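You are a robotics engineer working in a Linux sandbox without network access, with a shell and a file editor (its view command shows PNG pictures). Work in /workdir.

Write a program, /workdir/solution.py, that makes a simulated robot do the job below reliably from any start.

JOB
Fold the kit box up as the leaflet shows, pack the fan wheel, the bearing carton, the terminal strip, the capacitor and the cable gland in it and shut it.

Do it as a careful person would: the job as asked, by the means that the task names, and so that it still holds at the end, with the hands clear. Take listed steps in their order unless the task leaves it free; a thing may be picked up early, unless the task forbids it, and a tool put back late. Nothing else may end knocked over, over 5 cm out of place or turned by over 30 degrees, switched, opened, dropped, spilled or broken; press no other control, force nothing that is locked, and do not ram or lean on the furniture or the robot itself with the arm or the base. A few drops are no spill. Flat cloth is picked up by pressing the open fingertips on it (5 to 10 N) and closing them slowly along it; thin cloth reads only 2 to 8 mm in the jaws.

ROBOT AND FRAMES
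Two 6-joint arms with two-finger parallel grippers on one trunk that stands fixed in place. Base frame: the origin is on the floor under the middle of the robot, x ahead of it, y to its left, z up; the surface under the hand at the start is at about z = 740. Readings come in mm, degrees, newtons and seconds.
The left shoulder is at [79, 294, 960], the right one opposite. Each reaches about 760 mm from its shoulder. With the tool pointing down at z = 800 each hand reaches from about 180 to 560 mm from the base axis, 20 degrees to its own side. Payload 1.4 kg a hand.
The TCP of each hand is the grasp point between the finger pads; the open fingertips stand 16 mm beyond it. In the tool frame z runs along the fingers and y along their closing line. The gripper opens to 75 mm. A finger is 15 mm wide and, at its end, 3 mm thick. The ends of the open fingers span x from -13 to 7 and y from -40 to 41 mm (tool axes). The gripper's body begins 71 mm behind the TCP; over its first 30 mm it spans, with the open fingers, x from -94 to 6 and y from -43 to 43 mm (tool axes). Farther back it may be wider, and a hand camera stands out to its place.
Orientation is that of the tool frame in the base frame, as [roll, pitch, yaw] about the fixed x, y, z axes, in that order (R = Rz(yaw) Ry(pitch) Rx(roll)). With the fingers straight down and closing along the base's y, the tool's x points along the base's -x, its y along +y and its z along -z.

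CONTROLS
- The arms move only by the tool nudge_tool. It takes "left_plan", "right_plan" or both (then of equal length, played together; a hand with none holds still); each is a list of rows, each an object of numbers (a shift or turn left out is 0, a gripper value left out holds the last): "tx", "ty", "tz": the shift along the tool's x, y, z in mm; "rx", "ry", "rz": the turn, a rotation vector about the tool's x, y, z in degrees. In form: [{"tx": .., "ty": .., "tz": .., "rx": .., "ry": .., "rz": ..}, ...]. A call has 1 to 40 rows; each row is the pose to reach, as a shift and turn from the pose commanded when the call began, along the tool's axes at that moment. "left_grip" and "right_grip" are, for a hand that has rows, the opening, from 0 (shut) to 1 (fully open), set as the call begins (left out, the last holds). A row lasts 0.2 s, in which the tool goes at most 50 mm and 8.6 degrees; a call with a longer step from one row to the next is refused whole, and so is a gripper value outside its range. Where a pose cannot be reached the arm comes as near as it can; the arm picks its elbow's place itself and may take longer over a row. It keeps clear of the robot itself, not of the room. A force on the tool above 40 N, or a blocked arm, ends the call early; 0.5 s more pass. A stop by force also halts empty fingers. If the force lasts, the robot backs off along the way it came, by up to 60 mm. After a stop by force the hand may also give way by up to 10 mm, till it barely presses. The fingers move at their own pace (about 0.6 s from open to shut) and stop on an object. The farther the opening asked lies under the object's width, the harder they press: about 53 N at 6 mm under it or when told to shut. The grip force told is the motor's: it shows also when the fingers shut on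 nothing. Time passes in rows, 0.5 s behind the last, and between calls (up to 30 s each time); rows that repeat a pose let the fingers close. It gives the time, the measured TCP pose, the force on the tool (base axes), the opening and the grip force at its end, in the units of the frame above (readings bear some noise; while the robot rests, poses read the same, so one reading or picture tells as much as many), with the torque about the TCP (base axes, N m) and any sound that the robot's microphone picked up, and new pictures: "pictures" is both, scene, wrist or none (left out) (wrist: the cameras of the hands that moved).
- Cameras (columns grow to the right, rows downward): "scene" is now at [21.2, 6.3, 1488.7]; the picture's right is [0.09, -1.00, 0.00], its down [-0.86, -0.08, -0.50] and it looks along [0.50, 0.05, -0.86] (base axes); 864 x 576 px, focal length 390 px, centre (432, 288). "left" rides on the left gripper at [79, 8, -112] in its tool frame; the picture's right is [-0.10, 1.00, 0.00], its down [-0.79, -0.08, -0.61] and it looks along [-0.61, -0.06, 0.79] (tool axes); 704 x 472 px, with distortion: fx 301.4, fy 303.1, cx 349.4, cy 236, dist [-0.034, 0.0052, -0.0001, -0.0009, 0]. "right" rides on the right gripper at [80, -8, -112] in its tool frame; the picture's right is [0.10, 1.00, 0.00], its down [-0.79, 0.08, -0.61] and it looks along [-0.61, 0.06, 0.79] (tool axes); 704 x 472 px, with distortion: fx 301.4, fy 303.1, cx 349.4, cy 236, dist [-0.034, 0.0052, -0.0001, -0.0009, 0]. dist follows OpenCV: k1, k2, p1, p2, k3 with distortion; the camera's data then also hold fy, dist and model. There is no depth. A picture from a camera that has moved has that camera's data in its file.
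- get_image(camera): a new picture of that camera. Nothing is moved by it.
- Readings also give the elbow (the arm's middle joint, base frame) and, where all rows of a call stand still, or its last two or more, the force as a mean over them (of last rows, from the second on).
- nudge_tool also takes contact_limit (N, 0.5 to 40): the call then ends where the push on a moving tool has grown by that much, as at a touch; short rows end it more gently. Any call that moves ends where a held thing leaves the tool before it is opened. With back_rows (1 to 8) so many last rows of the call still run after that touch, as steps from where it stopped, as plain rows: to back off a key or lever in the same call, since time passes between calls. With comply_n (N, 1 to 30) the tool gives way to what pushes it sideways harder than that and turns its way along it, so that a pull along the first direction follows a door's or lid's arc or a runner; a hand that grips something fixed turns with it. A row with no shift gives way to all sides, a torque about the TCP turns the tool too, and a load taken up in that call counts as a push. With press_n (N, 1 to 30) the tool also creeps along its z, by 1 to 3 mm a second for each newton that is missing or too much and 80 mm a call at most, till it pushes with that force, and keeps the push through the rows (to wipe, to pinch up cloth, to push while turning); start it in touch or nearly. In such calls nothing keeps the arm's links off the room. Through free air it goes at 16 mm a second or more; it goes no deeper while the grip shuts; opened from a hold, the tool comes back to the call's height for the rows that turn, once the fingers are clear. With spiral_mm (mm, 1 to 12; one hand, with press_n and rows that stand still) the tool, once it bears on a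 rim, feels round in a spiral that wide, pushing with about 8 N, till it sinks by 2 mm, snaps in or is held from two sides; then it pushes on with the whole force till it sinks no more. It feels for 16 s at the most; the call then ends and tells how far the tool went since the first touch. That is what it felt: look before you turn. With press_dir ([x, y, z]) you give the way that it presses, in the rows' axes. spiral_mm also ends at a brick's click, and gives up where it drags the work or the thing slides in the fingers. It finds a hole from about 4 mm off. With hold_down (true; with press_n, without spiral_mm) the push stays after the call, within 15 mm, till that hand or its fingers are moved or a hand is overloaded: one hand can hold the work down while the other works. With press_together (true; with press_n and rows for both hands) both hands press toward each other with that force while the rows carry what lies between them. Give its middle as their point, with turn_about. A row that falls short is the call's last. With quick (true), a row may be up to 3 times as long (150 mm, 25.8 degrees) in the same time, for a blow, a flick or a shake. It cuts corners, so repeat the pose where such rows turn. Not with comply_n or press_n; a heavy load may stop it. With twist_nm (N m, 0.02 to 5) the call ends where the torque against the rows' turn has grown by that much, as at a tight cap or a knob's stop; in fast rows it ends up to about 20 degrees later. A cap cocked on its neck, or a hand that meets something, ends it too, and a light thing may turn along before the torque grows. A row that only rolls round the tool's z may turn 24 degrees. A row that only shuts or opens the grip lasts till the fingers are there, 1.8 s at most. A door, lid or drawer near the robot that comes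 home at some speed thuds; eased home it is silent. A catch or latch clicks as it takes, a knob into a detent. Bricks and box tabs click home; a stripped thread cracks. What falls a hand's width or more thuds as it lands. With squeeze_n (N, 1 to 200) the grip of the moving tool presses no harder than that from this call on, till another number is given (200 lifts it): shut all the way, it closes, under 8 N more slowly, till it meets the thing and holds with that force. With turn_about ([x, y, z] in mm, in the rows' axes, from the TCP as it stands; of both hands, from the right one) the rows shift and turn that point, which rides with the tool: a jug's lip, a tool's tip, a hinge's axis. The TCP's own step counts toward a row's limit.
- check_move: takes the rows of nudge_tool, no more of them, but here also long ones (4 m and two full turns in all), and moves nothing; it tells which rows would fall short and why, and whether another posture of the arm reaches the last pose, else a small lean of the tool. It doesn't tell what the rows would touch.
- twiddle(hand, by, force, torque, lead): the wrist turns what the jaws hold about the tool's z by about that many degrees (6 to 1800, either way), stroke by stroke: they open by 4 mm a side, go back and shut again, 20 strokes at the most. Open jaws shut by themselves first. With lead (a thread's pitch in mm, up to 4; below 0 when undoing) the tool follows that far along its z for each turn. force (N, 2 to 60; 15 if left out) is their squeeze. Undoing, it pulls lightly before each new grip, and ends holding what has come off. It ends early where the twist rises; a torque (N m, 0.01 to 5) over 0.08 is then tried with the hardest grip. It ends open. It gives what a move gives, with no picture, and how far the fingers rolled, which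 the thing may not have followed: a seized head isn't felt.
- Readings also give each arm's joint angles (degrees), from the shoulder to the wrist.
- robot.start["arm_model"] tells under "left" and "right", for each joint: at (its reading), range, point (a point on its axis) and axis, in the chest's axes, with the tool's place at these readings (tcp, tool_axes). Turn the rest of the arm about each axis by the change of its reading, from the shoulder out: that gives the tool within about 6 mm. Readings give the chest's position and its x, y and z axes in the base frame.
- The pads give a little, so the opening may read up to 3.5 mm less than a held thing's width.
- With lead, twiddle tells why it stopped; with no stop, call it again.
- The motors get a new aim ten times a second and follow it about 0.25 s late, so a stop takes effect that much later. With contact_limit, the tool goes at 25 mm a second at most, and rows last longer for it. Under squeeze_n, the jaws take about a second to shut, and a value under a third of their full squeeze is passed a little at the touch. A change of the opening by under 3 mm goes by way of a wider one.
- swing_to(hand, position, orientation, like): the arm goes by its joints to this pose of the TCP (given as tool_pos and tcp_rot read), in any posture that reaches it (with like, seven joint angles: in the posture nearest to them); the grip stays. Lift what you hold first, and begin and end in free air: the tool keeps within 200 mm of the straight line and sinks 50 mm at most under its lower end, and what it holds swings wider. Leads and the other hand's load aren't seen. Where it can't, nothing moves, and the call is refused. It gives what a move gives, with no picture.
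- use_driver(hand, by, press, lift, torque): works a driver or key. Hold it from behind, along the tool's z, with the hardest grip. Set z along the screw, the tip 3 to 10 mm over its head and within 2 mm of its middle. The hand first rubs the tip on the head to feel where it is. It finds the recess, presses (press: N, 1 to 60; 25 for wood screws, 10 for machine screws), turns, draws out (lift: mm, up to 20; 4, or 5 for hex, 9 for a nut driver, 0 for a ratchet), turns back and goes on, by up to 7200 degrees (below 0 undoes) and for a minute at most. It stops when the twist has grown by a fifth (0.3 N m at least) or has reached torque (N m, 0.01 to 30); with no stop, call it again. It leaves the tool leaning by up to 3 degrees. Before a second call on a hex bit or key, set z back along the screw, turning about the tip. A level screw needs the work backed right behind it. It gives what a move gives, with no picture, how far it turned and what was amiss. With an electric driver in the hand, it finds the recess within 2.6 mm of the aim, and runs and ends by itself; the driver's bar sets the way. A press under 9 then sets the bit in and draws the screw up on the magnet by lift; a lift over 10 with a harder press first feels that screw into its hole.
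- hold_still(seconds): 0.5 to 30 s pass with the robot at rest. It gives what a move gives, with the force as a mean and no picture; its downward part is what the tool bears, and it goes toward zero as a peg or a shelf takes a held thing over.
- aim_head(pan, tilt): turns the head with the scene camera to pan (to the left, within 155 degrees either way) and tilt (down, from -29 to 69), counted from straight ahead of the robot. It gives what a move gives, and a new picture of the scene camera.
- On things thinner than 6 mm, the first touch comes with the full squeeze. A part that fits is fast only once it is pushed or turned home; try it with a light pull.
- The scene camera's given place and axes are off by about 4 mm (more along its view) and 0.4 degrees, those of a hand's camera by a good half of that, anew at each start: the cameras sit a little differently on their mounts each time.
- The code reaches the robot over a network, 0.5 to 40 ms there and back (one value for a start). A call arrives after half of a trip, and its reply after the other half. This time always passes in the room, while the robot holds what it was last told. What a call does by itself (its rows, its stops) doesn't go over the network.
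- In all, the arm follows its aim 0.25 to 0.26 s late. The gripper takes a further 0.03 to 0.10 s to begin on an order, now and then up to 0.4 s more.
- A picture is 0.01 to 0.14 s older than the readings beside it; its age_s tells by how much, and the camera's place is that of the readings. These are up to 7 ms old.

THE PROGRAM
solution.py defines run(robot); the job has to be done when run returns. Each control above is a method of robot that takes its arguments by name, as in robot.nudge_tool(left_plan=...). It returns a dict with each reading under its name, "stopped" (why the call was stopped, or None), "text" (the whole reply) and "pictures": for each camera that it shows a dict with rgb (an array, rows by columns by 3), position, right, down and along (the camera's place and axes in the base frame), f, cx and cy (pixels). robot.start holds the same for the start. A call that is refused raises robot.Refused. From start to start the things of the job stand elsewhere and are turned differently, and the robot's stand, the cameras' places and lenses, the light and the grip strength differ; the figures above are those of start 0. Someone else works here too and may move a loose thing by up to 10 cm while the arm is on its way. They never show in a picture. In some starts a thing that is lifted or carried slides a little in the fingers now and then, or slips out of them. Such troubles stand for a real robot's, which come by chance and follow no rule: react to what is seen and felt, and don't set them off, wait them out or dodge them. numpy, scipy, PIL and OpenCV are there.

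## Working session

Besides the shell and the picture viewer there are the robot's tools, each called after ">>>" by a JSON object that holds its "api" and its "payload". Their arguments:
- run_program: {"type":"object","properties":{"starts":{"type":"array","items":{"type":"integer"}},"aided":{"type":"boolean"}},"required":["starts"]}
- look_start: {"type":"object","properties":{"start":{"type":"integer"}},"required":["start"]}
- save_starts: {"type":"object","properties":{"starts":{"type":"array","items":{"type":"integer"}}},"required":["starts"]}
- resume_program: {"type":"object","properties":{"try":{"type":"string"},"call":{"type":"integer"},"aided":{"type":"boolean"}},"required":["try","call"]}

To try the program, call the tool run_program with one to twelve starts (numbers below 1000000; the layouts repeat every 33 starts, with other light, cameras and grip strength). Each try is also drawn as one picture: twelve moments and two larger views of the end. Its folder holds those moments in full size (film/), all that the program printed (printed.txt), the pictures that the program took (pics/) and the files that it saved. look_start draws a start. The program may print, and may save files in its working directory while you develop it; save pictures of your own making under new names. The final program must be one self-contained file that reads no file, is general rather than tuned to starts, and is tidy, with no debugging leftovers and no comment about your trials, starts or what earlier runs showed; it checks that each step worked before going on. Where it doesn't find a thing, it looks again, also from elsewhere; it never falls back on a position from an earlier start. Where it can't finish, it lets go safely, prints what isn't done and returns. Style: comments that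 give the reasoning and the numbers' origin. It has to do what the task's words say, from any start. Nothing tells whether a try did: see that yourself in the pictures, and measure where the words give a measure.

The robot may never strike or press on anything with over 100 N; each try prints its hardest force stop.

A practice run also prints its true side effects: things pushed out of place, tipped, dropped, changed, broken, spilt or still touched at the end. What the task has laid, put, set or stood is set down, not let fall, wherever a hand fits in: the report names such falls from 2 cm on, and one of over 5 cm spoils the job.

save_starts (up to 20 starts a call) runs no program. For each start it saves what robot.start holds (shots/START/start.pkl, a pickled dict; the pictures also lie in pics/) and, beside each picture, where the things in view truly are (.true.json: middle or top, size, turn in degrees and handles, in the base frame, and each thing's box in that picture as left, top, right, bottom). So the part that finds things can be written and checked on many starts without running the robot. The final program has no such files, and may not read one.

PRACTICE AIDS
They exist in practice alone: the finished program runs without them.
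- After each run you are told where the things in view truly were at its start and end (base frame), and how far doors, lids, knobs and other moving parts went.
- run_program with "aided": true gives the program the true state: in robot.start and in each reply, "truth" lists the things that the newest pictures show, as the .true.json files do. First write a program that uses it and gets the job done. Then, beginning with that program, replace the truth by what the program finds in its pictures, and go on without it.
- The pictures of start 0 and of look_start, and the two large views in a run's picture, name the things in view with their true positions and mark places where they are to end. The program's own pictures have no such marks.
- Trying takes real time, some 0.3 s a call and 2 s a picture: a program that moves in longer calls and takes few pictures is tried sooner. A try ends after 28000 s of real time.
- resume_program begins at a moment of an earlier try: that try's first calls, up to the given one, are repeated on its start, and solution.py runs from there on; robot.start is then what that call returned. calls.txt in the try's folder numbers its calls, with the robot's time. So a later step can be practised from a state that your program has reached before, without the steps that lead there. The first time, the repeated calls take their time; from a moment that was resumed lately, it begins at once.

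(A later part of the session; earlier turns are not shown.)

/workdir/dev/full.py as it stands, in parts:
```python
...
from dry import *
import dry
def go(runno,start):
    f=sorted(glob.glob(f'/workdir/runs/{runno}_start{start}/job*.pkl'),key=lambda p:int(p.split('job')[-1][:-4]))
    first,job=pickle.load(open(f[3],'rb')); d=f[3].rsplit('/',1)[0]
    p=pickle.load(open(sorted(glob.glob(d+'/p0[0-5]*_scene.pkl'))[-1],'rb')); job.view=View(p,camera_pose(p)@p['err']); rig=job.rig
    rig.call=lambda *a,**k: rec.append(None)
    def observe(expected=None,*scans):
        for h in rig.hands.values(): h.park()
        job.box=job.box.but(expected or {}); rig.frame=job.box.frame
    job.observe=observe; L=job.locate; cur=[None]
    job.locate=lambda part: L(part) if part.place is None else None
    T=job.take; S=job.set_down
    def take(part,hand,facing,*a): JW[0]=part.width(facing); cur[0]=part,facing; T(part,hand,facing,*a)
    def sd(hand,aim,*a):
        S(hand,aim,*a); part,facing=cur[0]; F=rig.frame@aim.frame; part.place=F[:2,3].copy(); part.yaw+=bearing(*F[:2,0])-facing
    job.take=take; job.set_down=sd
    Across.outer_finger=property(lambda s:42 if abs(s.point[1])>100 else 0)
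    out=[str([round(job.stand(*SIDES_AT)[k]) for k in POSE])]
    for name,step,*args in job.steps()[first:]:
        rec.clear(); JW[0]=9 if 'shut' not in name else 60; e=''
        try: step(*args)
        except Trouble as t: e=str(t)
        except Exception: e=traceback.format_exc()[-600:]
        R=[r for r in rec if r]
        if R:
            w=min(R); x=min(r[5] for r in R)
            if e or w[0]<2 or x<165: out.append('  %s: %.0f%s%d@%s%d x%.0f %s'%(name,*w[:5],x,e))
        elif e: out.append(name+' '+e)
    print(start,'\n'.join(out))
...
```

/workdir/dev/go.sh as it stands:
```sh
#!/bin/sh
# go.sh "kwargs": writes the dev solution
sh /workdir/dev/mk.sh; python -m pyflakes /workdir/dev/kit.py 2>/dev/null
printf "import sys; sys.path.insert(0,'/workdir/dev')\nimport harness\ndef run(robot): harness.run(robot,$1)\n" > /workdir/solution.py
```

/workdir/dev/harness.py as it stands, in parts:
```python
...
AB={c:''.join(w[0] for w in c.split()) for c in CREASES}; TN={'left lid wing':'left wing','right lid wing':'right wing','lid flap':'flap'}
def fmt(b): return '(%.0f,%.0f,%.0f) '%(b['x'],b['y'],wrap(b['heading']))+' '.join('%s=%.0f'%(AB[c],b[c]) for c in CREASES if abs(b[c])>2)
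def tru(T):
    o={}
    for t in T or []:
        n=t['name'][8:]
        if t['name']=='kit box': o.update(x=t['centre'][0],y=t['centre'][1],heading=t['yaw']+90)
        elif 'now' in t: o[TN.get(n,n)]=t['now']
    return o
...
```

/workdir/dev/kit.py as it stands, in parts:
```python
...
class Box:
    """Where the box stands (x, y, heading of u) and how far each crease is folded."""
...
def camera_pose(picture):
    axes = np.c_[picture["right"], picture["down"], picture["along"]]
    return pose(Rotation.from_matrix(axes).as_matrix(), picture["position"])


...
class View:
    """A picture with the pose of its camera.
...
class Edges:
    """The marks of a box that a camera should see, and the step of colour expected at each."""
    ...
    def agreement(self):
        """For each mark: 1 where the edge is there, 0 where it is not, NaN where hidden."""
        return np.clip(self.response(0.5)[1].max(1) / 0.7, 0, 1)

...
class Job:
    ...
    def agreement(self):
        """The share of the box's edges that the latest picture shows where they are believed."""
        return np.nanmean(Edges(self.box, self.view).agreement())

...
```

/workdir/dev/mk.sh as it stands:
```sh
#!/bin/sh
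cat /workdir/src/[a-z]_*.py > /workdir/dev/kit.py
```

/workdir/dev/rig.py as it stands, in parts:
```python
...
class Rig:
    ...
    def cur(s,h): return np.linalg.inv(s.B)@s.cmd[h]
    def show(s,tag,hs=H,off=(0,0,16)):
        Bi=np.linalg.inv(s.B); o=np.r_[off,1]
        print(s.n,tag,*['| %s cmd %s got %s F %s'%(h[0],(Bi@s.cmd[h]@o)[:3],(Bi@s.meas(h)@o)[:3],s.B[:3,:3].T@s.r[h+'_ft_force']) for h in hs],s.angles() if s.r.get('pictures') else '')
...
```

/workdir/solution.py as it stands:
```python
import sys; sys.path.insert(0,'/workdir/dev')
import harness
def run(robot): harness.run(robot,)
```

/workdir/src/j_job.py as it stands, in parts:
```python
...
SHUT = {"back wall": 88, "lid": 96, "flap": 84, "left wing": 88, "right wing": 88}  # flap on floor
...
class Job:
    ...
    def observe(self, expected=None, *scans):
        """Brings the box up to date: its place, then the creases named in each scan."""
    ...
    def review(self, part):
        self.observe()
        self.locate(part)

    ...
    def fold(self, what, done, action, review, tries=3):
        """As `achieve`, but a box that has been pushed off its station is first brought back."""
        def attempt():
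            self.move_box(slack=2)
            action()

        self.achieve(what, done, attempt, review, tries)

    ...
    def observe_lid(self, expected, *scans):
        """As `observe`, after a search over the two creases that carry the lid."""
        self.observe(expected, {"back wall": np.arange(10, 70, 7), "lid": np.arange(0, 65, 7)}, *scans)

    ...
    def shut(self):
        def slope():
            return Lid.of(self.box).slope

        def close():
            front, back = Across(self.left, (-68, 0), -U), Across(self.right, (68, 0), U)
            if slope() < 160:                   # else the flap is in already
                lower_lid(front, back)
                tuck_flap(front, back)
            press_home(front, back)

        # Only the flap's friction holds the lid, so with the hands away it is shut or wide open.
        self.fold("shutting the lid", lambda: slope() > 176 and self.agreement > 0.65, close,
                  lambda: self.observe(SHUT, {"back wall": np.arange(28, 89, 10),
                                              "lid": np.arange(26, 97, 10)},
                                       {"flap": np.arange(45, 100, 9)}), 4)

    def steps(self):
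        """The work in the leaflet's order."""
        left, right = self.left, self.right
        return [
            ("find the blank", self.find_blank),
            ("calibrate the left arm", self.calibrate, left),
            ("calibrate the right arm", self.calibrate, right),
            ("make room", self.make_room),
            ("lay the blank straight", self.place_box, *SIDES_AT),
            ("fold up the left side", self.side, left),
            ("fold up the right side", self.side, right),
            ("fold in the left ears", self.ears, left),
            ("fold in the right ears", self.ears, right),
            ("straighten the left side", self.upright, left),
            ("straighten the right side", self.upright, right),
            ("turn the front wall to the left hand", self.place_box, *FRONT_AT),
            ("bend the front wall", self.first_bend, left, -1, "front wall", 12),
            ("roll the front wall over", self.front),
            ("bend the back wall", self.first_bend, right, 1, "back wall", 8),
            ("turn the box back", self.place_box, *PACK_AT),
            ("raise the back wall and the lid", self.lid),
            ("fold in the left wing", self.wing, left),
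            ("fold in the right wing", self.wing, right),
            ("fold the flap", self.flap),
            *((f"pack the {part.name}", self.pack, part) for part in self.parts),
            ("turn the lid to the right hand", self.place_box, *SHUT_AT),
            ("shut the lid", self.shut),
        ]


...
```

```bash
cd /workdir; sed -i 's/^import dry$/import dry\nJob.agreement=1/' dev/full.py; python dev/full.py 080 22 2 0 16 29; cat > dev/ob.py <<'E'
"""offline observe: ob.py RUN JOBCALL PICCALL 'python expr using job'"""
import sys,pickle,time,warnings; sys.path.insert(0,'/workdir/dev'); warnings.filterwarnings('ignore')
from harness import *
def load(run,jc,pc):
    i,job=pickle.load(open(f'/workdir/runs/{run}/job{jc}.pkl','rb')); p=pickle.load(open(f'/workdir/runs/{run}/p{int(pc):03d}_scene.pkl','rb'))
    job.view=View(p,camera_pose(p)@p['err']); job.look=lambda:None
    if p.get('box'): job.box=Box(p['box'])
    return job,p
if __name__=='__main__':
    job,p=load(*sys.argv[1:4]); t=time.process_time(); exec(sys.argv[4]); print(fmt(job.box),'ag %.2f'%job.agreement,'%.1fs'%(time.process_time()-t)); print(' true',{AB.get(k,k):round(v) for k,v in tru(p['truth']).items()})
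E
for r in 084 085; do python dev/ob.py ${r}_start2 406 424 'job.observe(SHUT, {"back wall": np.arange(28, 89, 10),"lid": np.arange(26, 97, 10)},{"flap": np.arange(45, 100, 9)})'; done
```

```text
packing the bearing carton: the left hand cannot reach; looking again
packing the bearing carton: the left hand cannot reach; looking again
packing the bearing carton: the left hand cannot reach; looking again
packing the bearing carton: the left hand cannot reach; looking again
packing the bearing carton: the left hand cannot reach; looking again
packing the capacitor: the left hand cannot reach; looking again
packing the capacitor: the left hand cannot reach; looking again
packing the capacitor: the left hand cannot reach; looking again
packing the capacitor: the left hand cannot reach; looking again
packing the capacitor: the left hand cannot reach; looking again
22 [297, -55, 0]
lay the blank straight 5, in go
    try: step(*args)
         ~~~~^^^^^^^
  File "/workdir/dev/kit.py", line 1622, in place_box
    self.move_box()
    ~~~~~~~~~~~~~^^
  File "/workdir/dev/kit.py", line 1641, in move_box
    self.achieve("moving the box", there, slide, lambda: self.observe(expected), tries=5)
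    ~~~~~~~~~~~~^^^^^^^^^^^^^^^^^^^^^^^^^^^^^^^^^^^^^^^^^^^^^^^^^^^^^^^^^^^^^^^^^^^^^^^^^
  File "/workdir/dev/kit.py", line 1582, in achieve
    action()
    ~~~~~~^^
  File "/workdir/dev/kit.py", line 1636, in slide
    if self.locked:
       ^^^^^^^^^^^
AttributeError: 'Job' object has no attribute 'locked'

fold up the left side , in achieve
    action()
    ~~~~~~^^
  File "/workdir/dev/kit.py", line 1810, in attempt
    self.move_box(slack=2)
    ~~~~~~~~~~~~~^^^^^^^^^
  File "/workdir/dev/kit.py", line 1641, in move_box
    self.achieve("moving the box", there, slide, lambda: self.observe(expected), tries=5)
    ~~~~~~~~~~~~^^^^^^^^^^^^^^^^^^^^^^^^^^^^^^^^^^^^^^^^^^^^^^^^^^^^^^^^^^^^^^^^^^^^^^^^^
  File "/workdir/dev/kit.py", line 1582, in achieve
    action()
    ~~~~~~^^
  File "/workdir/dev/kit.py", line 1636, in slide
    if self.locked:
       ^^^^^^^^^^^
AttributeError: 'Job' object has no attribute 'locked'

fold up the right side , in achieve
    action()
    ~~~~~~^^
  File "/workdir/dev/kit.py", line 1810, in attempt
    self.move_box(slack=2)
    ~~~~~~~~~~~~~^^^^^^^^^
  File "/workdir/dev/kit.py", line 1641, in move_box
    self.achieve("moving the box", there, slide, lambda: self.observe(expected), tries=5)
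    ~~~~~~~~~~~~^^^^^^^^^^^^^^^^^^^^^^^^^^^^^^^^^^^^^^^^^^^^^^^^^^^^^^^^^^^^^^^^^^^^^^^^^
  File "/workdir/dev/kit.py", line 1582, in achieve
    action()
    ~~~~~~^^
  File "/workdir/dev/kit.py", line 1636, in slide
    if self.locked:
       ^^^^^^^^^^^
AttributeError: 'Job' object has no attribute 'locked'

  fold in the right ears: 3r5@fold_ear1200 x162 
  straighten the left side: 28l3@straighten_side1170 x370 straightening the left side did not work
  straighten the right side: 47r3@straighten_side1167 x300 straightening the right side did not work
turn the front wall to the left hand 5, in go
    try: step(*args)
         ~~~~^^^^^^^
  File "/workdir/dev/kit.py", line 1622, in place_box
    self.move_box()
    ~~~~~~~~~~~~~^^
  File "/workdir/dev/kit.py", line 1641, in move_box
    self.achieve("moving the box", there, slide, lambda: self.observe(expected), tries=5)
    ~~~~~~~~~~~~^^^^^^^^^^^^^^^^^^^^^^^^^^^^^^^^^^^^^^^^^^^^^^^^^^^^^^^^^^^^^^^^^^^^^^^^^
  File "/workdir/dev/kit.py", line 1582, in achieve
    action()
    ~~~~~~^^
  File "/workdir/dev/kit.py", line 1636, in slide
    if self.locked:
       ^^^^^^^^^^^
AttributeError: 'Job' object has no attribute 'locked'

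bend the front wall , in achieve
    action()
    ~~~~~~^^
  File "/workdir/dev/kit.py", line 1810, in attempt
    self.move_box(slack=2)
    ~~~~~~~~~~~~~^^^^^^^^^
  File "/workdir/dev/kit.py", line 1641, in move_box
    self.achieve("moving the box", there, slide, lambda: self.observe(expected), tries=5)
    ~~~~~~~~~~~~^^^^^^^^^^^^^^^^^^^^^^^^^^^^^^^^^^^^^^^^^^^^^^^^^^^^^^^^^^^^^^^^^^^^^^^^^
  File "/workdir/dev/kit.py", line 1582, in achieve
    action()
    ~~~~~~^^
  File "/workdir/dev/kit.py", line 1636, in slide
    if self.locked:
       ^^^^^^^^^^^
AttributeError: 'Job' object has no attribute 'locked'

roll the front wall over , in achieve
    action()
    ~~~~~~^^
  File "/workdir/dev/kit.py", line 1810, in attempt
    self.move_box(slack=2)
    ~~~~~~~~~~~~~^^^^^^^^^
  File "/workdir/dev/kit.py", line 1641, in move_box
    self.achieve("moving the box", there, slide, lambda: self.observe(expected), tries=5)
    ~~~~~~~~~~~~^^^^^^^^^^^^^^^^^^^^^^^^^^^^^^^^^^^^^^^^^^^^^^^^^^^^^^^^^^^^^^^^^^^^^^^^^
  File "/workdir/dev/kit.py", line 1582, in achieve
    action()
    ~~~~~~^^
  File "/workdir/dev/kit.py", line 1636, in slide
    if self.locked:
       ^^^^^^^^^^^
AttributeError: 'Job' object has no attribute 'locked'

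bend the back wall , in achieve
    action()
    ~~~~~~^^
  File "/workdir/dev/kit.py", line 1810, in attempt
    self.move_box(slack=2)
    ~~~~~~~~~~~~~^^^^^^^^^
  File "/workdir/dev/kit.py", line 1641, in move_box
    self.achieve("moving the box", there, slide, lambda: self.observe(expected), tries=5)
    ~~~~~~~~~~~~^^^^^^^^^^^^^^^^^^^^^^^^^^^^^^^^^^^^^^^^^^^^^^^^^^^^^^^^^^^^^^^^^^^^^^^^^
  File "/workdir/dev/kit.py", line 1582, in achieve
    action()
    ~~~~~~^^
  File "/workdir/dev/kit.py", line 1636, in slide
    if self.locked:
       ^^^^^^^^^^^
AttributeError: 'Job' object has no attribute 'locked'

turn the box back 5, in go
    try: step(*args)
         ~~~~^^^^^^^
  File "/workdir/dev/kit.py", line 1622, in place_box
    self.move_box()
    ~~~~~~~~~~~~~^^
  File "/workdir/dev/kit.py", line 1641, in move_box
    self.achieve("moving the box", there, slide, lambda: self.observe(expected), tries=5)
    ~~~~~~~~~~~~^^^^^^^^^^^^^^^^^^^^^^^^^^^^^^^^^^^^^^^^^^^^^^^^^^^^^^^^^^^^^^^^^^^^^^^^^
  File "/workdir/dev/kit.py", line 1582, in achieve
    action()
    ~~~~~~^^
  File "/workdir/dev/kit.py", line 1636, in slide
    if self.locked:
       ^^^^^^^^^^^
AttributeError: 'Job' object has no attribute 'locked'

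raise the back wall and the lid , in achieve
    action()
    ~~~~~~^^
  File "/workdir/dev/kit.py", line 1810, in attempt
    self.move_box(slack=2)
    ~~~~~~~~~~~~~^^^^^^^^^
  File "/workdir/dev/kit.py", line 1641, in move_box
    self.achieve("moving the box", there, slide, lambda: self.observe(expected), tries=5)
    ~~~~~~~~~~~~^^^^^^^^^^^^^^^^^^^^^^^^^^^^^^^^^^^^^^^^^^^^^^^^^^^^^^^^^^^^^^^^^^^^^^^^^
  File "/workdir/dev/kit.py", line 1582, in achieve
    action()
    ~~~~~~^^
  File "/workdir/dev/kit.py", line 1636, in slide
    if self.locked:
       ^^^^^^^^^^^
AttributeError: 'Job' object has no attribute 'locked'

fold in the left wing , in achieve
    action()
    ~~~~~~^^
  File "/workdir/dev/kit.py", line 1810, in attempt
    self.move_box(slack=2)
    ~~~~~~~~~~~~~^^^^^^^^^
  File "/workdir/dev/kit.py", line 1641, in move_box
    self.achieve("moving the box", there, slide, lambda: self.observe(expected), tries=5)
    ~~~~~~~~~~~~^^^^^^^^^^^^^^^^^^^^^^^^^^^^^^^^^^^^^^^^^^^^^^^^^^^^^^^^^^^^^^^^^^^^^^^^^
  File "/workdir/dev/kit.py", line 1582, in achieve
    action()
    ~~~~~~^^
  File "/workdir/dev/kit.py", line 1636, in slide
    if self.locked:
       ^^^^^^^^^^^
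AttributeError: 'Job' object has no attribute 'locked'

fold in the right wing , in achieve
    action()
    ~~~~~~^^
  File "/workdir/dev/kit.py", line 1810, in attempt
    self.move_box(slack=2)
    ~~~~~~~~~~~~~^^^^^^^^^
  File "/workdir/dev/kit.py", line 1641, in move_box
    self.achieve("moving the box", there, slide, lambda: self.observe(expected), tries=5)
    ~~~~~~~~~~~~^^^^^^^^^^^^^^^^^^^^^^^^^^^^^^^^^^^^^^^^^^^^^^^^^^^^^^^^^^^^^^^^^^^^^^^^^
  File "/workdir/dev/kit.py", line 1582, in achieve
    action()
    ~~~~~~^^
  File "/workdir/dev/kit.py", line 1636, in slide
    if self.locked:
       ^^^^^^^^^^^
AttributeError: 'Job' object has no attribute 'locked'

fold the flap , in achieve
    action()
    ~~~~~~^^
  File "/workdir/dev/kit.py", line 1810, in attempt
    self.move_box(slack=2)
    ~~~~~~~~~~~~~^^^^^^^^^
  File "/workdir/dev/kit.py", line 1641, in move_box
    self.achieve("moving the box", there, slide, lambda: self.observe(expected), tries=5)
    ~~~~~~~~~~~~^^^^^^^^^^^^^^^^^^^^^^^^^^^^^^^^^^^^^^^^^^^^^^^^^^^^^^^^^^^^^^^^^^^^^^^^^
  File "/workdir/dev/kit.py", line 1582, in achieve
    action()
    ~~~~~~^^
  File "/workdir/dev/kit.py", line 1636, in slide
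    if self.locked:
       ^^^^^^^^^^^
AttributeError: 'Job' object has no attribute 'locked'

  pack the bearing carton: -21l2@achieve1582 x356 packing the bearing carton did not work
  pack the capacitor: -8l3@achieve1582 x227 packing the capacitor did not work
turn the lid to the right hand 5, in go
    try: step(*args)
         ~~~~^^^^^^^
  File "/workdir/dev/kit.py", line 1622, in place_box
    self.move_box()
    ~~~~~~~~~~~~~^^
  File "/workdir/dev/kit.py", line 1641, in move_box
    self.achieve("moving the box", there, slide, lambda: self.observe(expected), tries=5)
    ~~~~~~~~~~~~^^^^^^^^^^^^^^^^^^^^^^^^^^^^^^^^^^^^^^^^^^^^^^^^^^^^^^^^^^^^^^^^^^^^^^^^^
  File "/workdir/dev/kit.py", line 1582, in achieve
    action()
    ~~~~~~^^
  File "/workdir/dev/kit.py", line 1636, in slide
    if self.locked:
       ^^^^^^^^^^^
AttributeError: 'Job' object has no attribute 'locked'

shut the lid , in achieve
    action()
    ~~~~~~^^
  File "/workdir/dev/kit.py", line 1810, in attempt
    self.move_box(slack=2)
    ~~~~~~~~~~~~~^^^^^^^^^
  File "/workdir/dev/kit.py", line 1641, in move_box
    self.achieve("moving the box", there, slide, lambda: self.observe(expected), tries=5)
    ~~~~~~~~~~~~^^^^^^^^^^^^^^^^^^^^^^^^^^^^^^^^^^^^^^^^^^^^^^^^^^^^^^^^^^^^^^^^^^^^^^^^^
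  File "/workdir/dev/kit.py", line 1582, in achieve
    action()
    ~~~~~~^^
  File "/workdir/dev/kit.py", line 1636, in slide
    if self.locked:
       ^^^^^^^^^^^
AttributeError: 'Job' object has no attribute 'locked'

packing the bearing carton: the left hand cannot reach; looking again
packing the bearing carton: the left hand cannot reach; looking again
packing the bearing carton: the left hand cannot reach; looking again
packing the bearing carton: the left hand cannot reach; looking again
packing the bearing carton: the left hand cannot reach; looking again
2 [370, -5, 0]
lay the blank straight 5, in go
    try: step(*args)
         ~~~~^^^^^^^
  File "/workdir/dev/kit.py", line 1622, in place_box
    self.move_box()
    ~~~~~~~~~~~~~^^
  File "/workdir/dev/kit.py", line 1641, in move_box
    self.achieve("moving the box", there, slide, lambda: self.observe(expected), tries=5)
    ~~~~~~~~~~~~^^^^^^^^^^^^^^^^^^^^^^^^^^^^^^^^^^^^^^^^^^^^^^^^^^^^^^^^^^^^^^^^^^^^^^^^^
  File "/workdir/dev/kit.py", line 1582, in achieve
    action()
    ~~~~~~^^
  File "/workdir/dev/kit.py", line 1636, in slide
    if self.locked:
       ^^^^^^^^^^^
AttributeError: 'Job' object has no attribute 'locked'

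fold up the left side , in achieve
    action()
    ~~~~~~^^
  File "/workdir/dev/kit.py", line 1810, in attempt
    self.move_box(slack=2)
    ~~~~~~~~~~~~~^^^^^^^^^
  File "/workdir/dev/kit.py", line 1641, in move_box
    self.achieve("moving the box", there, slide, lambda: self.observe(expected), tries=5)
    ~~~~~~~~~~~~^^^^^^^^^^^^^^^^^^^^^^^^^^^^^^^^^^^^^^^^^^^^^^^^^^^^^^^^^^^^^^^^^^^^^^^^^
  File "/workdir/dev/kit.py", line 1582, in achieve
    action()
    ~~~~~~^^
  File "/workdir/dev/kit.py", line 1636, in slide
    if self.locked:
       ^^^^^^^^^^^
AttributeError: 'Job' object has no attribute 'locked'

fold up the right side , in achieve
    action()
    ~~~~~~^^
  File "/workdir/dev/kit.py", line 1810, in attempt
    self.move_box(slack=2)
    ~~~~~~~~~~~~~^^^^^^^^^
  File "/workdir/dev/kit.py", line 1641, in move_box
    self.achieve("moving the box", there, slide, lambda: self.observe(expected), tries=5)
    ~~~~~~~~~~~~^^^^^^^^^^^^^^^^^^^^^^^^^^^^^^^^^^^^^^^^^^^^^^^^^^^^^^^^^^^^^^^^^^^^^^^^^
  File "/workdir/dev/kit.py", line 1582, in achieve
    action()
    ~~~~~~^^
  File "/workdir/dev/kit.py", line 1636, in slide
    if self.locked:
       ^^^^^^^^^^^
AttributeError: 'Job' object has no attribute 'locked'

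  straighten the left side: 30l3@straighten_side1170 x439 straightening the left side did not work
  straighten the right side: 38r3@straighten_side1170 x385 straightening the right side did not work
turn the front wall to the left hand 5, in go
    try: step(*args)
         ~~~~^^^^^^^
  File "/workdir/dev/kit.py", line 1622, in place_box
    self.move_box()
    ~~~~~~~~~~~~~^^
  File "/workdir/dev/kit.py", line 1641, in move_box
    self.achieve("moving the box", there, slide, lambda: self.observe(expected), tries=5)
    ~~~~~~~~~~~~^^^^^^^^^^^^^^^^^^^^^^^^^^^^^^^^^^^^^^^^^^^^^^^^^^^^^^^^^^^^^^^^^^^^^^^^^
  File "/workdir/dev/kit.py", line 1582, in achieve
    action()
    ~~~~~~^^
  File "/workdir/dev/kit.py", line 1636, in slide
    if self.locked:
       ^^^^^^^^^^^
AttributeError: 'Job' object has no attribute 'locked'

bend the front wall , in achieve
    action()
    ~~~~~~^^
  File "/workdir/dev/kit.py", line 1810, in attempt
    self.move_box(slack=2)
    ~~~~~~~~~~~~~^^^^^^^^^
  File "/workdir/dev/kit.py", line 1641, in move_box
    self.achieve("moving the box", there, slide, lambda: self.observe(expected), tries=5)
    ~~~~~~~~~~~~^^^^^^^^^^^^^^^^^^^^^^^^^^^^^^^^^^^^^^^^^^^^^^^^^^^^^^^^^^^^^^^^^^^^^^^^^
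  File "/workdir/dev/kit.py", line 1582, in achieve
    action()
    ~~~~~~^^
  File "/workdir/dev/kit.py", line 1636, in slide
    if self.locked:
       ^^^^^^^^^^^
AttributeError: 'Job' object has no attribute 'locked'

roll the front wall over , in achieve
    action()
    ~~~~~~^^
  File "/workdir/dev/kit.py", line 1810, in attempt
    self.move_box(slack=2)
    ~~~~~~~~~~~~~^^^^^^^^^
  File "/workdir/dev/kit.py", line 1641, in move_box
    self.achieve("moving the box", there, slide, lambda: self.observe(expected), tries=5)
    ~~~~~~~~~~~~^^^^^^^^^^^^^^^^^^^^^^^^^^^^^^^^^^^^^^^^^^^^^^^^^^^^^^^^^^^^^^^^^^^^^^^^^
  File "/workdir/dev/kit.py", line 1582, in achieve
    action()
    ~~~~~~^^
  File "/workdir/dev/kit.py", line 1636, in slide
    if self.locked:
       ^^^^^^^^^^^
AttributeError: 'Job' object has no attribute 'locked'

bend the back wall , in achieve
    action()
    ~~~~~~^^
  File "/workdir/dev/kit.py", line 1810, in attempt
    self.move_box(slack=2)
    ~~~~~~~~~~~~~^^^^^^^^^
  File "/workdir/dev/kit.py", line 1641, in move_box
    self.achieve("moving the box", there, slide, lambda: self.observe(expected), tries=5)
    ~~~~~~~~~~~~^^^^^^^^^^^^^^^^^^^^^^^^^^^^^^^^^^^^^^^^^^^^^^^^^^^^^^^^^^^^^^^^^^^^^^^^^
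  File "/workdir/dev/kit.py", line 1582, in achieve
    action()
    ~~~~~~^^
  File "/workdir/dev/kit.py", line 1636, in slide
    if self.locked:
       ^^^^^^^^^^^
AttributeError: 'Job' object has no attribute 'locked'

turn the box back 5, in go
    try: step(*args)
         ~~~~^^^^^^^
  File "/workdir/dev/kit.py", line 1622, in place_box
    self.move_box()
    ~~~~~~~~~~~~~^^
  File "/workdir/dev/kit.py", line 1641, in move_box
< truncated lines 389-876 >
...ve
    action()
    ~~~~~~^^
  File "/workdir/dev/kit.py", line 1810, in attempt
    self.move_box(slack=2)
    ~~~~~~~~~~~~~^^^^^^^^^
  File "/workdir/dev/kit.py", line 1641, in move_box
    self.achieve("moving the box", there, slide, lambda: self.observe(expected), tries=5)
    ~~~~~~~~~~~~^^^^^^^^^^^^^^^^^^^^^^^^^^^^^^^^^^^^^^^^^^^^^^^^^^^^^^^^^^^^^^^^^^^^^^^^^
  File "/workdir/dev/kit.py", line 1582, in achieve
    action()
    ~~~~~~^^
  File "/workdir/dev/kit.py", line 1636, in slide
    if self.locked:
       ^^^^^^^^^^^
AttributeError: 'Job' object has no attribute 'locked'

turn the box back 5, in go
    try: step(*args)
         ~~~~^^^^^^^
  File "/workdir/dev/kit.py", line 1622, in place_box
    self.move_box()
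    ~~~~~~~~~~~~~^^
  File "/workdir/dev/kit.py", line 1641, in move_box
    self.achieve("moving the box", there, slide, lambda: self.observe(expected), tries=5)
    ~~~~~~~~~~~~^^^^^^^^^^^^^^^^^^^^^^^^^^^^^^^^^^^^^^^^^^^^^^^^^^^^^^^^^^^^^^^^^^^^^^^^^
  File "/workdir/dev/kit.py", line 1582, in achieve
    action()
    ~~~~~~^^
  File "/workdir/dev/kit.py", line 1636, in slide
    if self.locked:
       ^^^^^^^^^^^
AttributeError: 'Job' object has no attribute 'locked'

raise the back wall and the lid , in achieve
    action()
    ~~~~~~^^
  File "/workdir/dev/kit.py", line 1810, in attempt
    self.move_box(slack=2)
    ~~~~~~~~~~~~~^^^^^^^^^
  File "/workdir/dev/kit.py", line 1641, in move_box
    self.achieve("moving the box", there, slide, lambda: self.observe(expected), tries=5)
    ~~~~~~~~~~~~^^^^^^^^^^^^^^^^^^^^^^^^^^^^^^^^^^^^^^^^^^^^^^^^^^^^^^^^^^^^^^^^^^^^^^^^^
  File "/workdir/dev/kit.py", line 1582, in achieve
    action()
    ~~~~~~^^
  File "/workdir/dev/kit.py", line 1636, in slide
    if self.locked:
       ^^^^^^^^^^^
AttributeError: 'Job' object has no attribute 'locked'

fold in the left wing , in achieve
    action()
    ~~~~~~^^
  File "/workdir/dev/kit.py", line 1810, in attempt
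    self.move_box(slack=2)
    ~~~~~~~~~~~~~^^^^^^^^^
  File "/workdir/dev/kit.py", line 1641, in move_box
    self.achieve("moving the box", there, slide, lambda: self.observe(expected), tries=5)
    ~~~~~~~~~~~~^^^^^^^^^^^^^^^^^^^^^^^^^^^^^^^^^^^^^^^^^^^^^^^^^^^^^^^^^^^^^^^^^^^^^^^^^
  File "/workdir/dev/kit.py", line 1582, in achieve
    action()
    ~~~~~~^^
  File "/workdir/dev/kit.py", line 1636, in slide
    if self.locked:
       ^^^^^^^^^^^
AttributeError: 'Job' object has no attribute 'locked'

fold in the right wing , in achieve
    action()
    ~~~~~~^^
  File "/workdir/dev/kit.py", line 1810, in attempt
    self.move_box(slack=2)
    ~~~~~~~~~~~~~^^^^^^^^^
  File "/workdir/dev/kit.py", line 1641, in move_box
    self.achieve("moving the box", there, slide, lambda: self.observe(expected), tries=5)
    ~~~~~~~~~~~~^^^^^^^^^^^^^^^^^^^^^^^^^^^^^^^^^^^^^^^^^^^^^^^^^^^^^^^^^^^^^^^^^^^^^^^^^
  File "/workdir/dev/kit.py", line 1582, in achieve
    action()
    ~~~~~~^^
  File "/workdir/dev/kit.py", line 1636, in slide
    if self.locked:
       ^^^^^^^^^^^
AttributeError: 'Job' object has no attribute 'locked'

fold the flap , in achieve
    action()
    ~~~~~~^^
  File "/workdir/dev/kit.py", line 1810, in attempt
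    self.move_box(slack=2)
    ~~~~~~~~~~~~~^^^^^^^^^
  File "/workdir/dev/kit.py", line 1641, in move_box
    self.achieve("moving the box", there, slide, lambda: self.observe(expected), tries=5)
    ~~~~~~~~~~~~^^^^^^^^^^^^^^^^^^^^^^^^^^^^^^^^^^^^^^^^^^^^^^^^^^^^^^^^^^^^^^^^^^^^^^^^^
  File "/workdir/dev/kit.py", line 1582, in achieve
    action()
    ~~~~~~^^
  File "/workdir/dev/kit.py", line 1636, in slide
    if self.locked:
       ^^^^^^^^^^^
AttributeError: 'Job' object has no attribute 'locked'

turn the lid to the right hand 5, in go
    try: step(*args)
         ~~~~^^^^^^^
  File "/workdir/dev/kit.py", line 1622, in place_box
    self.move_box()
    ~~~~~~~~~~~~~^^
  File "/workdir/dev/kit.py", line 1641, in move_box
    self.achieve("moving the box", there, slide, lambda: self.observe(expected), tries=5)
    ~~~~~~~~~~~~^^^^^^^^^^^^^^^^^^^^^^^^^^^^^^^^^^^^^^^^^^^^^^^^^^^^^^^^^^^^^^^^^^^^^^^^^
  File "/workdir/dev/kit.py", line 1582, in achieve
    action()
    ~~~~~~^^
  File "/workdir/dev/kit.py", line 1636, in slide
    if self.locked:
       ^^^^^^^^^^^
AttributeError: 'Job' object has no attribute 'locked'

shut the lid , in achieve
    action()
    ~~~~~~^^
  File "/workdir/dev/kit.py", line 1810, in attempt
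    self.move_box(slack=2)
    ~~~~~~~~~~~~~^^^^^^^^^
  File "/workdir/dev/kit.py", line 1641, in move_box
    self.achieve("moving the box", there, slide, lambda: self.observe(expected), tries=5)
    ~~~~~~~~~~~~^^^^^^^^^^^^^^^^^^^^^^^^^^^^^^^^^^^^^^^^^^^^^^^^^^^^^^^^^^^^^^^^^^^^^^^^^
  File "/workdir/dev/kit.py", line 1582, in achieve
    action()
    ~~~~~~^^
  File "/workdir/dev/kit.py", line 1636, in slide
    if self.locked:
       ^^^^^^^^^^^
AttributeError: 'Job' object has no attribute 'locked'

straightening the right side: the right hand cannot reach; looking again
straightening the right side: the right hand cannot reach; looking again
straightening the right side: the right hand cannot reach; looking again
packing the cable gland: the right hand cannot reach; looking again
packing the cable gland: the right hand cannot reach; looking again
packing the cable gland: the right hand cannot reach; looking again
packing the cable gland: the right hand cannot reach; looking again
packing the cable gland: the right hand cannot reach; looking again
29 [370, -5, 0]
lay the blank straight 5, in go
    try: step(*args)
         ~~~~^^^^^^^
  File "/workdir/dev/kit.py", line 1622, in place_box
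    self.move_box()
    ~~~~~~~~~~~~~^^
  File "/workdir/dev/kit.py", line 1641, in move_box
    self.achieve("moving the box", there, slide, lambda: self.observe(expected), tries=5)
    ~~~~~~~~~~~~^^^^^^^^^^^^^^^^^^^^^^^^^^^^^^^^^^^^^^^^^^^^^^^^^^^^^^^^^^^^^^^^^^^^^^^^^
  File "/workdir/dev/kit.py", line 1582, in achieve
    action()
    ~~~~~~^^
  File "/workdir/dev/kit.py", line 1636, in slide
    if self.locked:
       ^^^^^^^^^^^
AttributeError: 'Job' object has no attribute 'locked'

fold up the left side , in achieve
    action()
    ~~~~~~^^
  File "/workdir/dev/kit.py", line 1810, in attempt
    self.move_box(slack=2)
    ~~~~~~~~~~~~~^^^^^^^^^
  File "/workdir/dev/kit.py", line 1641, in move_box
    self.achieve("moving the box", there, slide, lambda: self.observe(expected), tries=5)
    ~~~~~~~~~~~~^^^^^^^^^^^^^^^^^^^^^^^^^^^^^^^^^^^^^^^^^^^^^^^^^^^^^^^^^^^^^^^^^^^^^^^^^
  File "/workdir/dev/kit.py", line 1582, in achieve
    action()
    ~~~~~~^^
  File "/workdir/dev/kit.py", line 1636, in slide
    if self.locked:
       ^^^^^^^^^^^
AttributeError: 'Job' object has no attribute 'locked'

fold up the right side , in achieve
    action()
    ~~~~~~^^
  File "/workdir/dev/kit.py", line 1810, in attempt
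    self.move_box(slack=2)
    ~~~~~~~~~~~~~^^^^^^^^^
  File "/workdir/dev/kit.py", line 1641, in move_box
    self.achieve("moving the box", there, slide, lambda: self.observe(expected), tries=5)
    ~~~~~~~~~~~~^^^^^^^^^^^^^^^^^^^^^^^^^^^^^^^^^^^^^^^^^^^^^^^^^^^^^^^^^^^^^^^^^^^^^^^^^
  File "/workdir/dev/kit.py", line 1582, in achieve
    action()
    ~~~~~~^^
  File "/workdir/dev/kit.py", line 1636, in slide
    if self.locked:
       ^^^^^^^^^^^
AttributeError: 'Job' object has no attribute 'locked'

  straighten the left side: 38l3@straighten_side1170 x380 straightening the left side did not work
  straighten the right side: -17r2@straighten_side1167 x999 straightening the right side did not work
turn the front wall to the left hand 5, in go
    try: step(*args)
         ~~~~^^^^^^^
  File "/workdir/dev/kit.py", line 1622, in place_box
    self.move_box()
    ~~~~~~~~~~~~~^^
  File "/workdir/dev/kit.py", line 1641, in move_box
    self.achieve("moving the box", there, slide, lambda: self.observe(expected), tries=5)
    ~~~~~~~~~~~~^^^^^^^^^^^^^^^^^^^^^^^^^^^^^^^^^^^^^^^^^^^^^^^^^^^^^^^^^^^^^^^^^^^^^^^^^
  File "/workdir/dev/kit.py", line 1582, in achieve
    action()
    ~~~~~~^^
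  File "/workdir/dev/kit.py", line 1636, in slide
    if self.locked:
       ^^^^^^^^^^^
AttributeError: 'Job' object has no attribute 'locked'

bend the front wall , in achieve
    action()
    ~~~~~~^^
  File "/workdir/dev/kit.py", line 1810, in attempt
    self.move_box(slack=2)
    ~~~~~~~~~~~~~^^^^^^^^^
  File "/workdir/dev/kit.py", line 1641, in move_box
    self.achieve("moving the box", there, slide, lambda: self.observe(expected), tries=5)
    ~~~~~~~~~~~~^^^^^^^^^^^^^^^^^^^^^^^^^^^^^^^^^^^^^^^^^^^^^^^^^^^^^^^^^^^^^^^^^^^^^^^^^
  File "/workdir/dev/kit.py", line 1582, in achieve
    action()
    ~~~~~~^^
  File "/workdir/dev/kit.py", line 1636, in slide
    if self.locked:
       ^^^^^^^^^^^
AttributeError: 'Job' object has no attribute 'locked'

roll the front wall over , in achieve
    action()
    ~~~~~~^^
  File "/workdir/dev/kit.py", line 1810, in attempt
    self.move_box(slack=2)
    ~~~~~~~~~~~~~^^^^^^^^^
  File "/workdir/dev/kit.py", line 1641, in move_box
    self.achieve("moving the box", there, slide, lambda: self.observe(expected), tries=5)
    ~~~~~~~~~~~~^^^^^^^^^^^^^^^^^^^^^^^^^^^^^^^^^^^^^^^^^^^^^^^^^^^^^^^^^^^^^^^^^^^^^^^^^
  File "/workdir/dev/kit.py", line 1582, in achieve
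    action()
    ~~~~~~^^
  File "/workdir/dev/kit.py", line 1636, in slide
    if self.locked:
       ^^^^^^^^^^^
AttributeError: 'Job' object has no attribute 'locked'

bend the back wall , in achieve
    action()
    ~~~~~~^^
  File "/workdir/dev/kit.py", line 1810, in attempt
    self.move_box(slack=2)
    ~~~~~~~~~~~~~^^^^^^^^^
  File "/workdir/dev/kit.py", line 1641, in move_box
    self.achieve("moving the box", there, slide, lambda: self.observe(expected), tries=5)
    ~~~~~~~~~~~~^^^^^^^^^^^^^^^^^^^^^^^^^^^^^^^^^^^^^^^^^^^^^^^^^^^^^^^^^^^^^^^^^^^^^^^^^
  File "/workdir/dev/kit.py", line 1582, in achieve
    action()
    ~~~~~~^^
  File "/workdir/dev/kit.py", line 1636, in slide
    if self.locked:
       ^^^^^^^^^^^
AttributeError: 'Job' object has no attribute 'locked'

turn the box back 5, in go
    try: step(*args)
         ~~~~^^^^^^^
  File "/workdir/dev/kit.py", line 1622, in place_box
    self.move_box()
    ~~~~~~~~~~~~~^^
  File "/workdir/dev/kit.py", line 1641, in move_box
    self.achieve("moving the box", there, slide, lambda: self.observe(expected), tries=5)
    ~~~~~~~~~~~~^^^^^^^^^^^^^^^^^^^^^^^^^^^^^^^^^^^^^^^^^^^^^^^^^^^^^^^^^^^^^^^^^^^^^^^^^
  File "/workdir/dev/kit.py", line 1582, in achieve
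    action()
    ~~~~~~^^
  File "/workdir/dev/kit.py", line 1636, in slide
    if self.locked:
       ^^^^^^^^^^^
AttributeError: 'Job' object has no attribute 'locked'

raise the back wall and the lid , in achieve
    action()
    ~~~~~~^^
  File "/workdir/dev/kit.py", line 1810, in attempt
    self.move_box(slack=2)
    ~~~~~~~~~~~~~^^^^^^^^^
  File "/workdir/dev/kit.py", line 1641, in move_box
    self.achieve("moving the box", there, slide, lambda: self.observe(expected), tries=5)
    ~~~~~~~~~~~~^^^^^^^^^^^^^^^^^^^^^^^^^^^^^^^^^^^^^^^^^^^^^^^^^^^^^^^^^^^^^^^^^^^^^^^^^
  File "/workdir/dev/kit.py", line 1582, in achieve
    action()
    ~~~~~~^^
  File "/workdir/dev/kit.py", line 1636, in slide
    if self.locked:
       ^^^^^^^^^^^
AttributeError: 'Job' object has no attribute 'locked'

fold in the left wing , in achieve
    action()
    ~~~~~~^^
  File "/workdir/dev/kit.py", line 1810, in attempt
    self.move_box(slack=2)
    ~~~~~~~~~~~~~^^^^^^^^^
  File "/workdir/dev/kit.py", line 1641, in move_box
    self.achieve("moving the box", there, slide, lambda: self.observe(expected), tries=5)
    ~~~~~~~~~~~~^^^^^^^^^^^^^^^^^^^^^^^^^^^^^^^^^^^^^^^^^^^^^^^^^^^^^^^^^^^^^^^^^^^^^^^^^
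  File "/workdir/dev/kit.py", line 1582, in achieve
    action()
    ~~~~~~^^
  File "/workdir/dev/kit.py", line 1636, in slide
    if self.locked:
       ^^^^^^^^^^^
AttributeError: 'Job' object has no attribute 'locked'

fold in the right wing , in achieve
    action()
    ~~~~~~^^
  File "/workdir/dev/kit.py", line 1810, in attempt
    self.move_box(slack=2)
    ~~~~~~~~~~~~~^^^^^^^^^
  File "/workdir/dev/kit.py", line 1641, in move_box
    self.achieve("moving the box", there, slide, lambda: self.observe(expected), tries=5)
    ~~~~~~~~~~~~^^^^^^^^^^^^^^^^^^^^^^^^^^^^^^^^^^^^^^^^^^^^^^^^^^^^^^^^^^^^^^^^^^^^^^^^^
  File "/workdir/dev/kit.py", line 1582, in achieve
    action()
    ~~~~~~^^
  File "/workdir/dev/kit.py", line 1636, in slide
    if self.locked:
       ^^^^^^^^^^^
AttributeError: 'Job' object has no attribute 'locked'

fold the flap , in achieve
    action()
    ~~~~~~^^
  File "/workdir/dev/kit.py", line 1810, in attempt
    self.move_box(slack=2)
    ~~~~~~~~~~~~~^^^^^^^^^
  File "/workdir/dev/kit.py", line 1641, in move_box
    self.achieve("moving the box", there, slide, lambda: self.observe(expected), tries=5)
    ~~~~~~~~~~~~^^^^^^^^^^^^^^^^^^^^^^^^^^^^^^^^^^^^^^^^^^^^^^^^^^^^^^^^^^^^^^^^^^^^^^^^^
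  File "/workdir/dev/kit.py", line 1582, in achieve
    action()
    ~~~~~~^^
  File "/workdir/dev/kit.py", line 1636, in slide
    if self.locked:
       ^^^^^^^^^^^
AttributeError: 'Job' object has no attribute 'locked'

  pack the fan wheel: -7r2@achieve1582 x369 
  pack the capacitor: -4l2@achieve1582 x383 
  pack the cable gland: -7r2@achieve1582 x385 packing the cable gland did not work
turn the lid to the right hand 5, in go
    try: step(*args)
         ~~~~^^^^^^^
  File "/workdir/dev/kit.py", line 1622, in place_box
    self.move_box()
    ~~~~~~~~~~~~~^^
  File "/workdir/dev/kit.py", line 1641, in move_box
    self.achieve("moving the box", there, slide, lambda: self.observe(expected), tries=5)
    ~~~~~~~~~~~~^^^^^^^^^^^^^^^^^^^^^^^^^^^^^^^^^^^^^^^^^^^^^^^^^^^^^^^^^^^^^^^^^^^^^^^^^
  File "/workdir/dev/kit.py", line 1582, in achieve
    action()
    ~~~~~~^^
  File "/workdir/dev/kit.py", line 1636, in slide
    if self.locked:
       ^^^^^^^^^^^
AttributeError: 'Job' object has no attribute 'locked'

shut the lid , in achieve
    action()
    ~~~~~~^^
  File "/workdir/dev/kit.py", line 1810, in attempt
    self.move_box(slack=2)
    ~~~~~~~~~~~~~^^^^^^^^^
  File "/workdir/dev/kit.py", line 1641, in move_box
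    self.achieve("moving the box", there, slide, lambda: self.observe(expected), tries=5)
    ~~~~~~~~~~~~^^^^^^^^^^^^^^^^^^^^^^^^^^^^^^^^^^^^^^^^^^^^^^^^^^^^^^^^^^^^^^^^^^^^^^^^^
  File "/workdir/dev/kit.py", line 1582, in achieve
    action()
    ~~~~~~^^
  File "/workdir/dev/kit.py", line 1636, in slide
    if self.locked:
       ^^^^^^^^^^^
AttributeError: 'Job' object has no attribute 'locked'

(373,-17,-89) fw=90 wt=80 iw=99 bw=50 l=38 f=67 ls=89 lfe=90 lbe=89 lw=78 rs=89 rfe=90 rbe=89 rw=85 ag 0.55 3.6s
 true {'x': 370, 'y': -20, 'heading': -89, 'f': 72, 'l': 37, 'rw': 67}
(372,-25,-90) fw=90 wt=80 iw=99 bw=85 l=99 f=80 ls=89 lfe=90 lbe=79 lw=88 rs=89 rfe=90 rbe=91 rw=89 ag 0.91 0.9s
 true {'x': 370, 'y': -36, 'heading': 269, 'rbe': 90, 'bw': 88}
```

```bash
cd /workdir; python - <<'E'
p='dev/full.py'; s=open(p).read()
s=s.replace("d=f[3].rsplit('/',1)[0]","d=f[3].rsplit('/',1)[0]; job.locked=False")
s=s.replace("except Exception: e=traceback.format_exc()[-600:]","except Exception: print(name,traceback.format_exc()[-400:]); sys.exit()")
s=s.replace("Job.agreement=1","Job.agreement=1; kit.print=lambda *a: None")
open(p,'w').write(s)
p='src/j_job.py'; s=open(p).read()
old=s[s.index("        # Only the flap's friction holds the lid"):s.index("    def steps(self):")]
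new='''        def review():
            # Only the flap's friction holds the lid, so it is now shut or else wide open.
            before = self.box
            self.observe(SHUT, {"lid": np.arange(72, 97, 4)})
            if self.agreement < 0.7:
                self.box = before
                self.observe_lid({"back wall": 55, "lid": 40}, {"flap": np.arange(45, 100, 9)})

        self.fold("shutting the lid", lambda: slope() > 176, close, review, 4)

'''
s=s.replace(old,new)
open(p,'w').write(s)
E
sh dev/go.sh ""; python dev/full.py 080 22 2 0 16 29 2>&1 | head -40;  python dev/ob.py 084_start2 406 424 'b=job.box=pickle.load(open("/workdir/runs/084_start2/job406.pkl","rb"))[1].box; job.observe(SHUT, {"lid": np.arange(72, 97, 4)}); print(job.agreement); job.box=b; job.observe_lid({"back wall": 55, "lid": 40}, {"flap": np.arange(45, 100, 9)})'
```

```text
roll the front wall over on()
    ~~~~~~^^
  File "/workdir/dev/kit.py", line 1850, in <lambda>
    lambda: roll_front(self.left),
            ~~~~~~~~~~^^^^^^^^^^^
  File "/workdir/dev/kit.py", line 1250, in roll_front
    plane, jaw, clicks = Across(hand, (-BACK, 0), -U), 48, hand.rig.clicks
                                                           ^^^^^^^^^^^^^^^
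AttributeError: 'Rig' object has no attribute 'clicks'

0.3473354967261405
(373,-28,-89) fw=90 wt=80 iw=99 bw=64 l=27 f=64 ls=89 lfe=90 lbe=77 lw=89 rs=89 rfe=90 rbe=91 rw=65 ag 0.50 5.4s
 true {'x': 370, 'y': -20, 'heading': -89, 'f': 72, 'l': 37, 'rw': 67}
```

```bash
cd /workdir; sed -i 's/job.locked=False/job.locked=False; job.rig.clicks=0/' dev/full.py;  python dev/full.py 080 22 2 0 16 29 2>&1 | head -30; cat >> dev/ob.py <<'E'
def show(job,boxes,crop=(290,200,300),W=600,out='/workdir/pics/a.png'):
    ims=[]
    for b in boxes:
        x0,y0,w=crop; k=W/w; im=cv2.resize(job.view.picture['rgb'][y0:y0+w*2//3,x0:x0+w,::-1],None,fx=k,fy=k,interpolation=cv2.INTER_CUBIC); im=(255*(im/255)**.8).astype('uint8')
        if b is not None:
            e=Edges(b,job.view)
            for p,a in zip(e.pixels,e.agreement()): cv2.circle(im,tuple(np.round((p+.5-[x0,y0])*k-.5).astype(int)),1,(255,0,0) if np.isnan(a) else (0,int(255*a),int(255*(1-a))),-1)
        ims.append(im)
    cv2.imwrite(out,np.hstack(ims))
E
python - <<'E'
s=open('/workdir/dev/ob.py').read(); i=s.index("if __name__"); j=s.index("def show"); open('/workdir/dev/ob.py','w').write(s[:i]+s[j:]+s[i:j])
E
python dev/ob.py 084_start2 406 424 'job.box=job.box.at(373,-9,-89).but({"back wall":67,"lid":37,"flap":72,"right wing":67}); show(job,[None,job.box],(310,250,240))'
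```

```text
22 [297, -55, 0]
  fold in the left ears: 3l5@fold_ear1201 x148 
  fold in the right ears: 3r5@fold_ear1201 x153 
  turn the front wall to the left hand: 36r2@slide_box1098 x159 
2 [370, -5, 0]
0 [370, -5, 0]
16 [370, -5, 0]
29 [370, -5, 0]
(373,-9,-89) fw=90 wt=80 iw=99 bw=67 l=37 f=72 ls=89 lfe=90 lbe=87 lw=91 rs=89 rfe=90 rbe=90 rw=67 ag 0.56 0.1s
 true {'x': 370, 'y': -20, 'heading': -89, 'f': 72, 'l': 37, 'rw': 67}
```

View /workdir/pics/a.png

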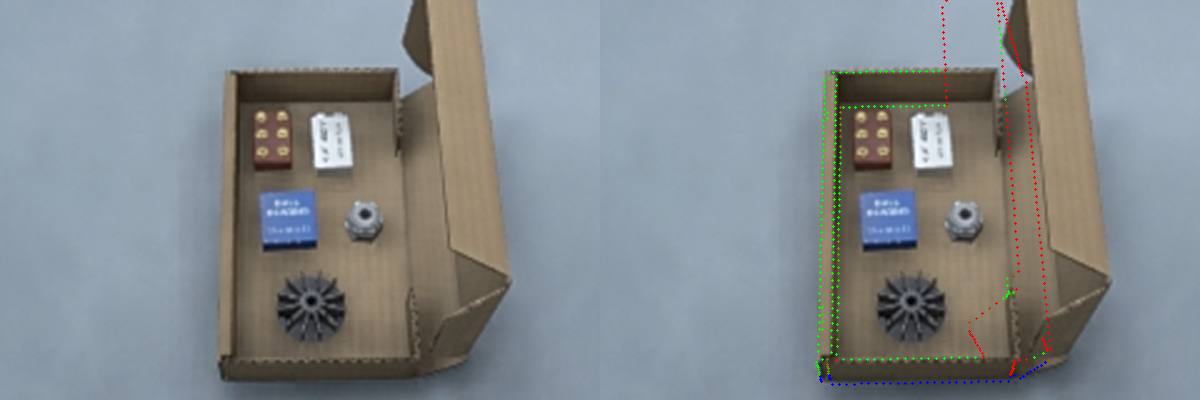

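```bash
cd /workdir; sed -i 's/self.observe_lid({"back wall": 55, "lid": 40}/self.observe_lid({"back wall": 40, "lid": 36}/' src/j_job.py; sh dev/go.sh "film=('shut the',)"; python dev/ob.py 084_start2 406 424 'job.box=pickle.load(open("/workdir/runs/084_start2/job406.pkl","rb"))[1].box; job.observe_lid({"back wall": 40, "lid": 36}, {"flap": np.arange(45, 100, 9)})'; df -h /workdir | tail -1; du -sh runs
```

```text
(373,-9,-89) fw=90 wt=80 iw=99 bw=52 l=32 f=71 ls=89 lfe=90 lbe=88 lw=93 rs=89 rfe=90 rbe=90 rw=66 ag 0.86 2.5s
 true {'x': 370, 'y': -20, 'heading': -89, 'f': 72, 'l': 37, 'rw': 67}
/dev/vda        252G  5.9G   76G   8% /
4.3G	runs
```

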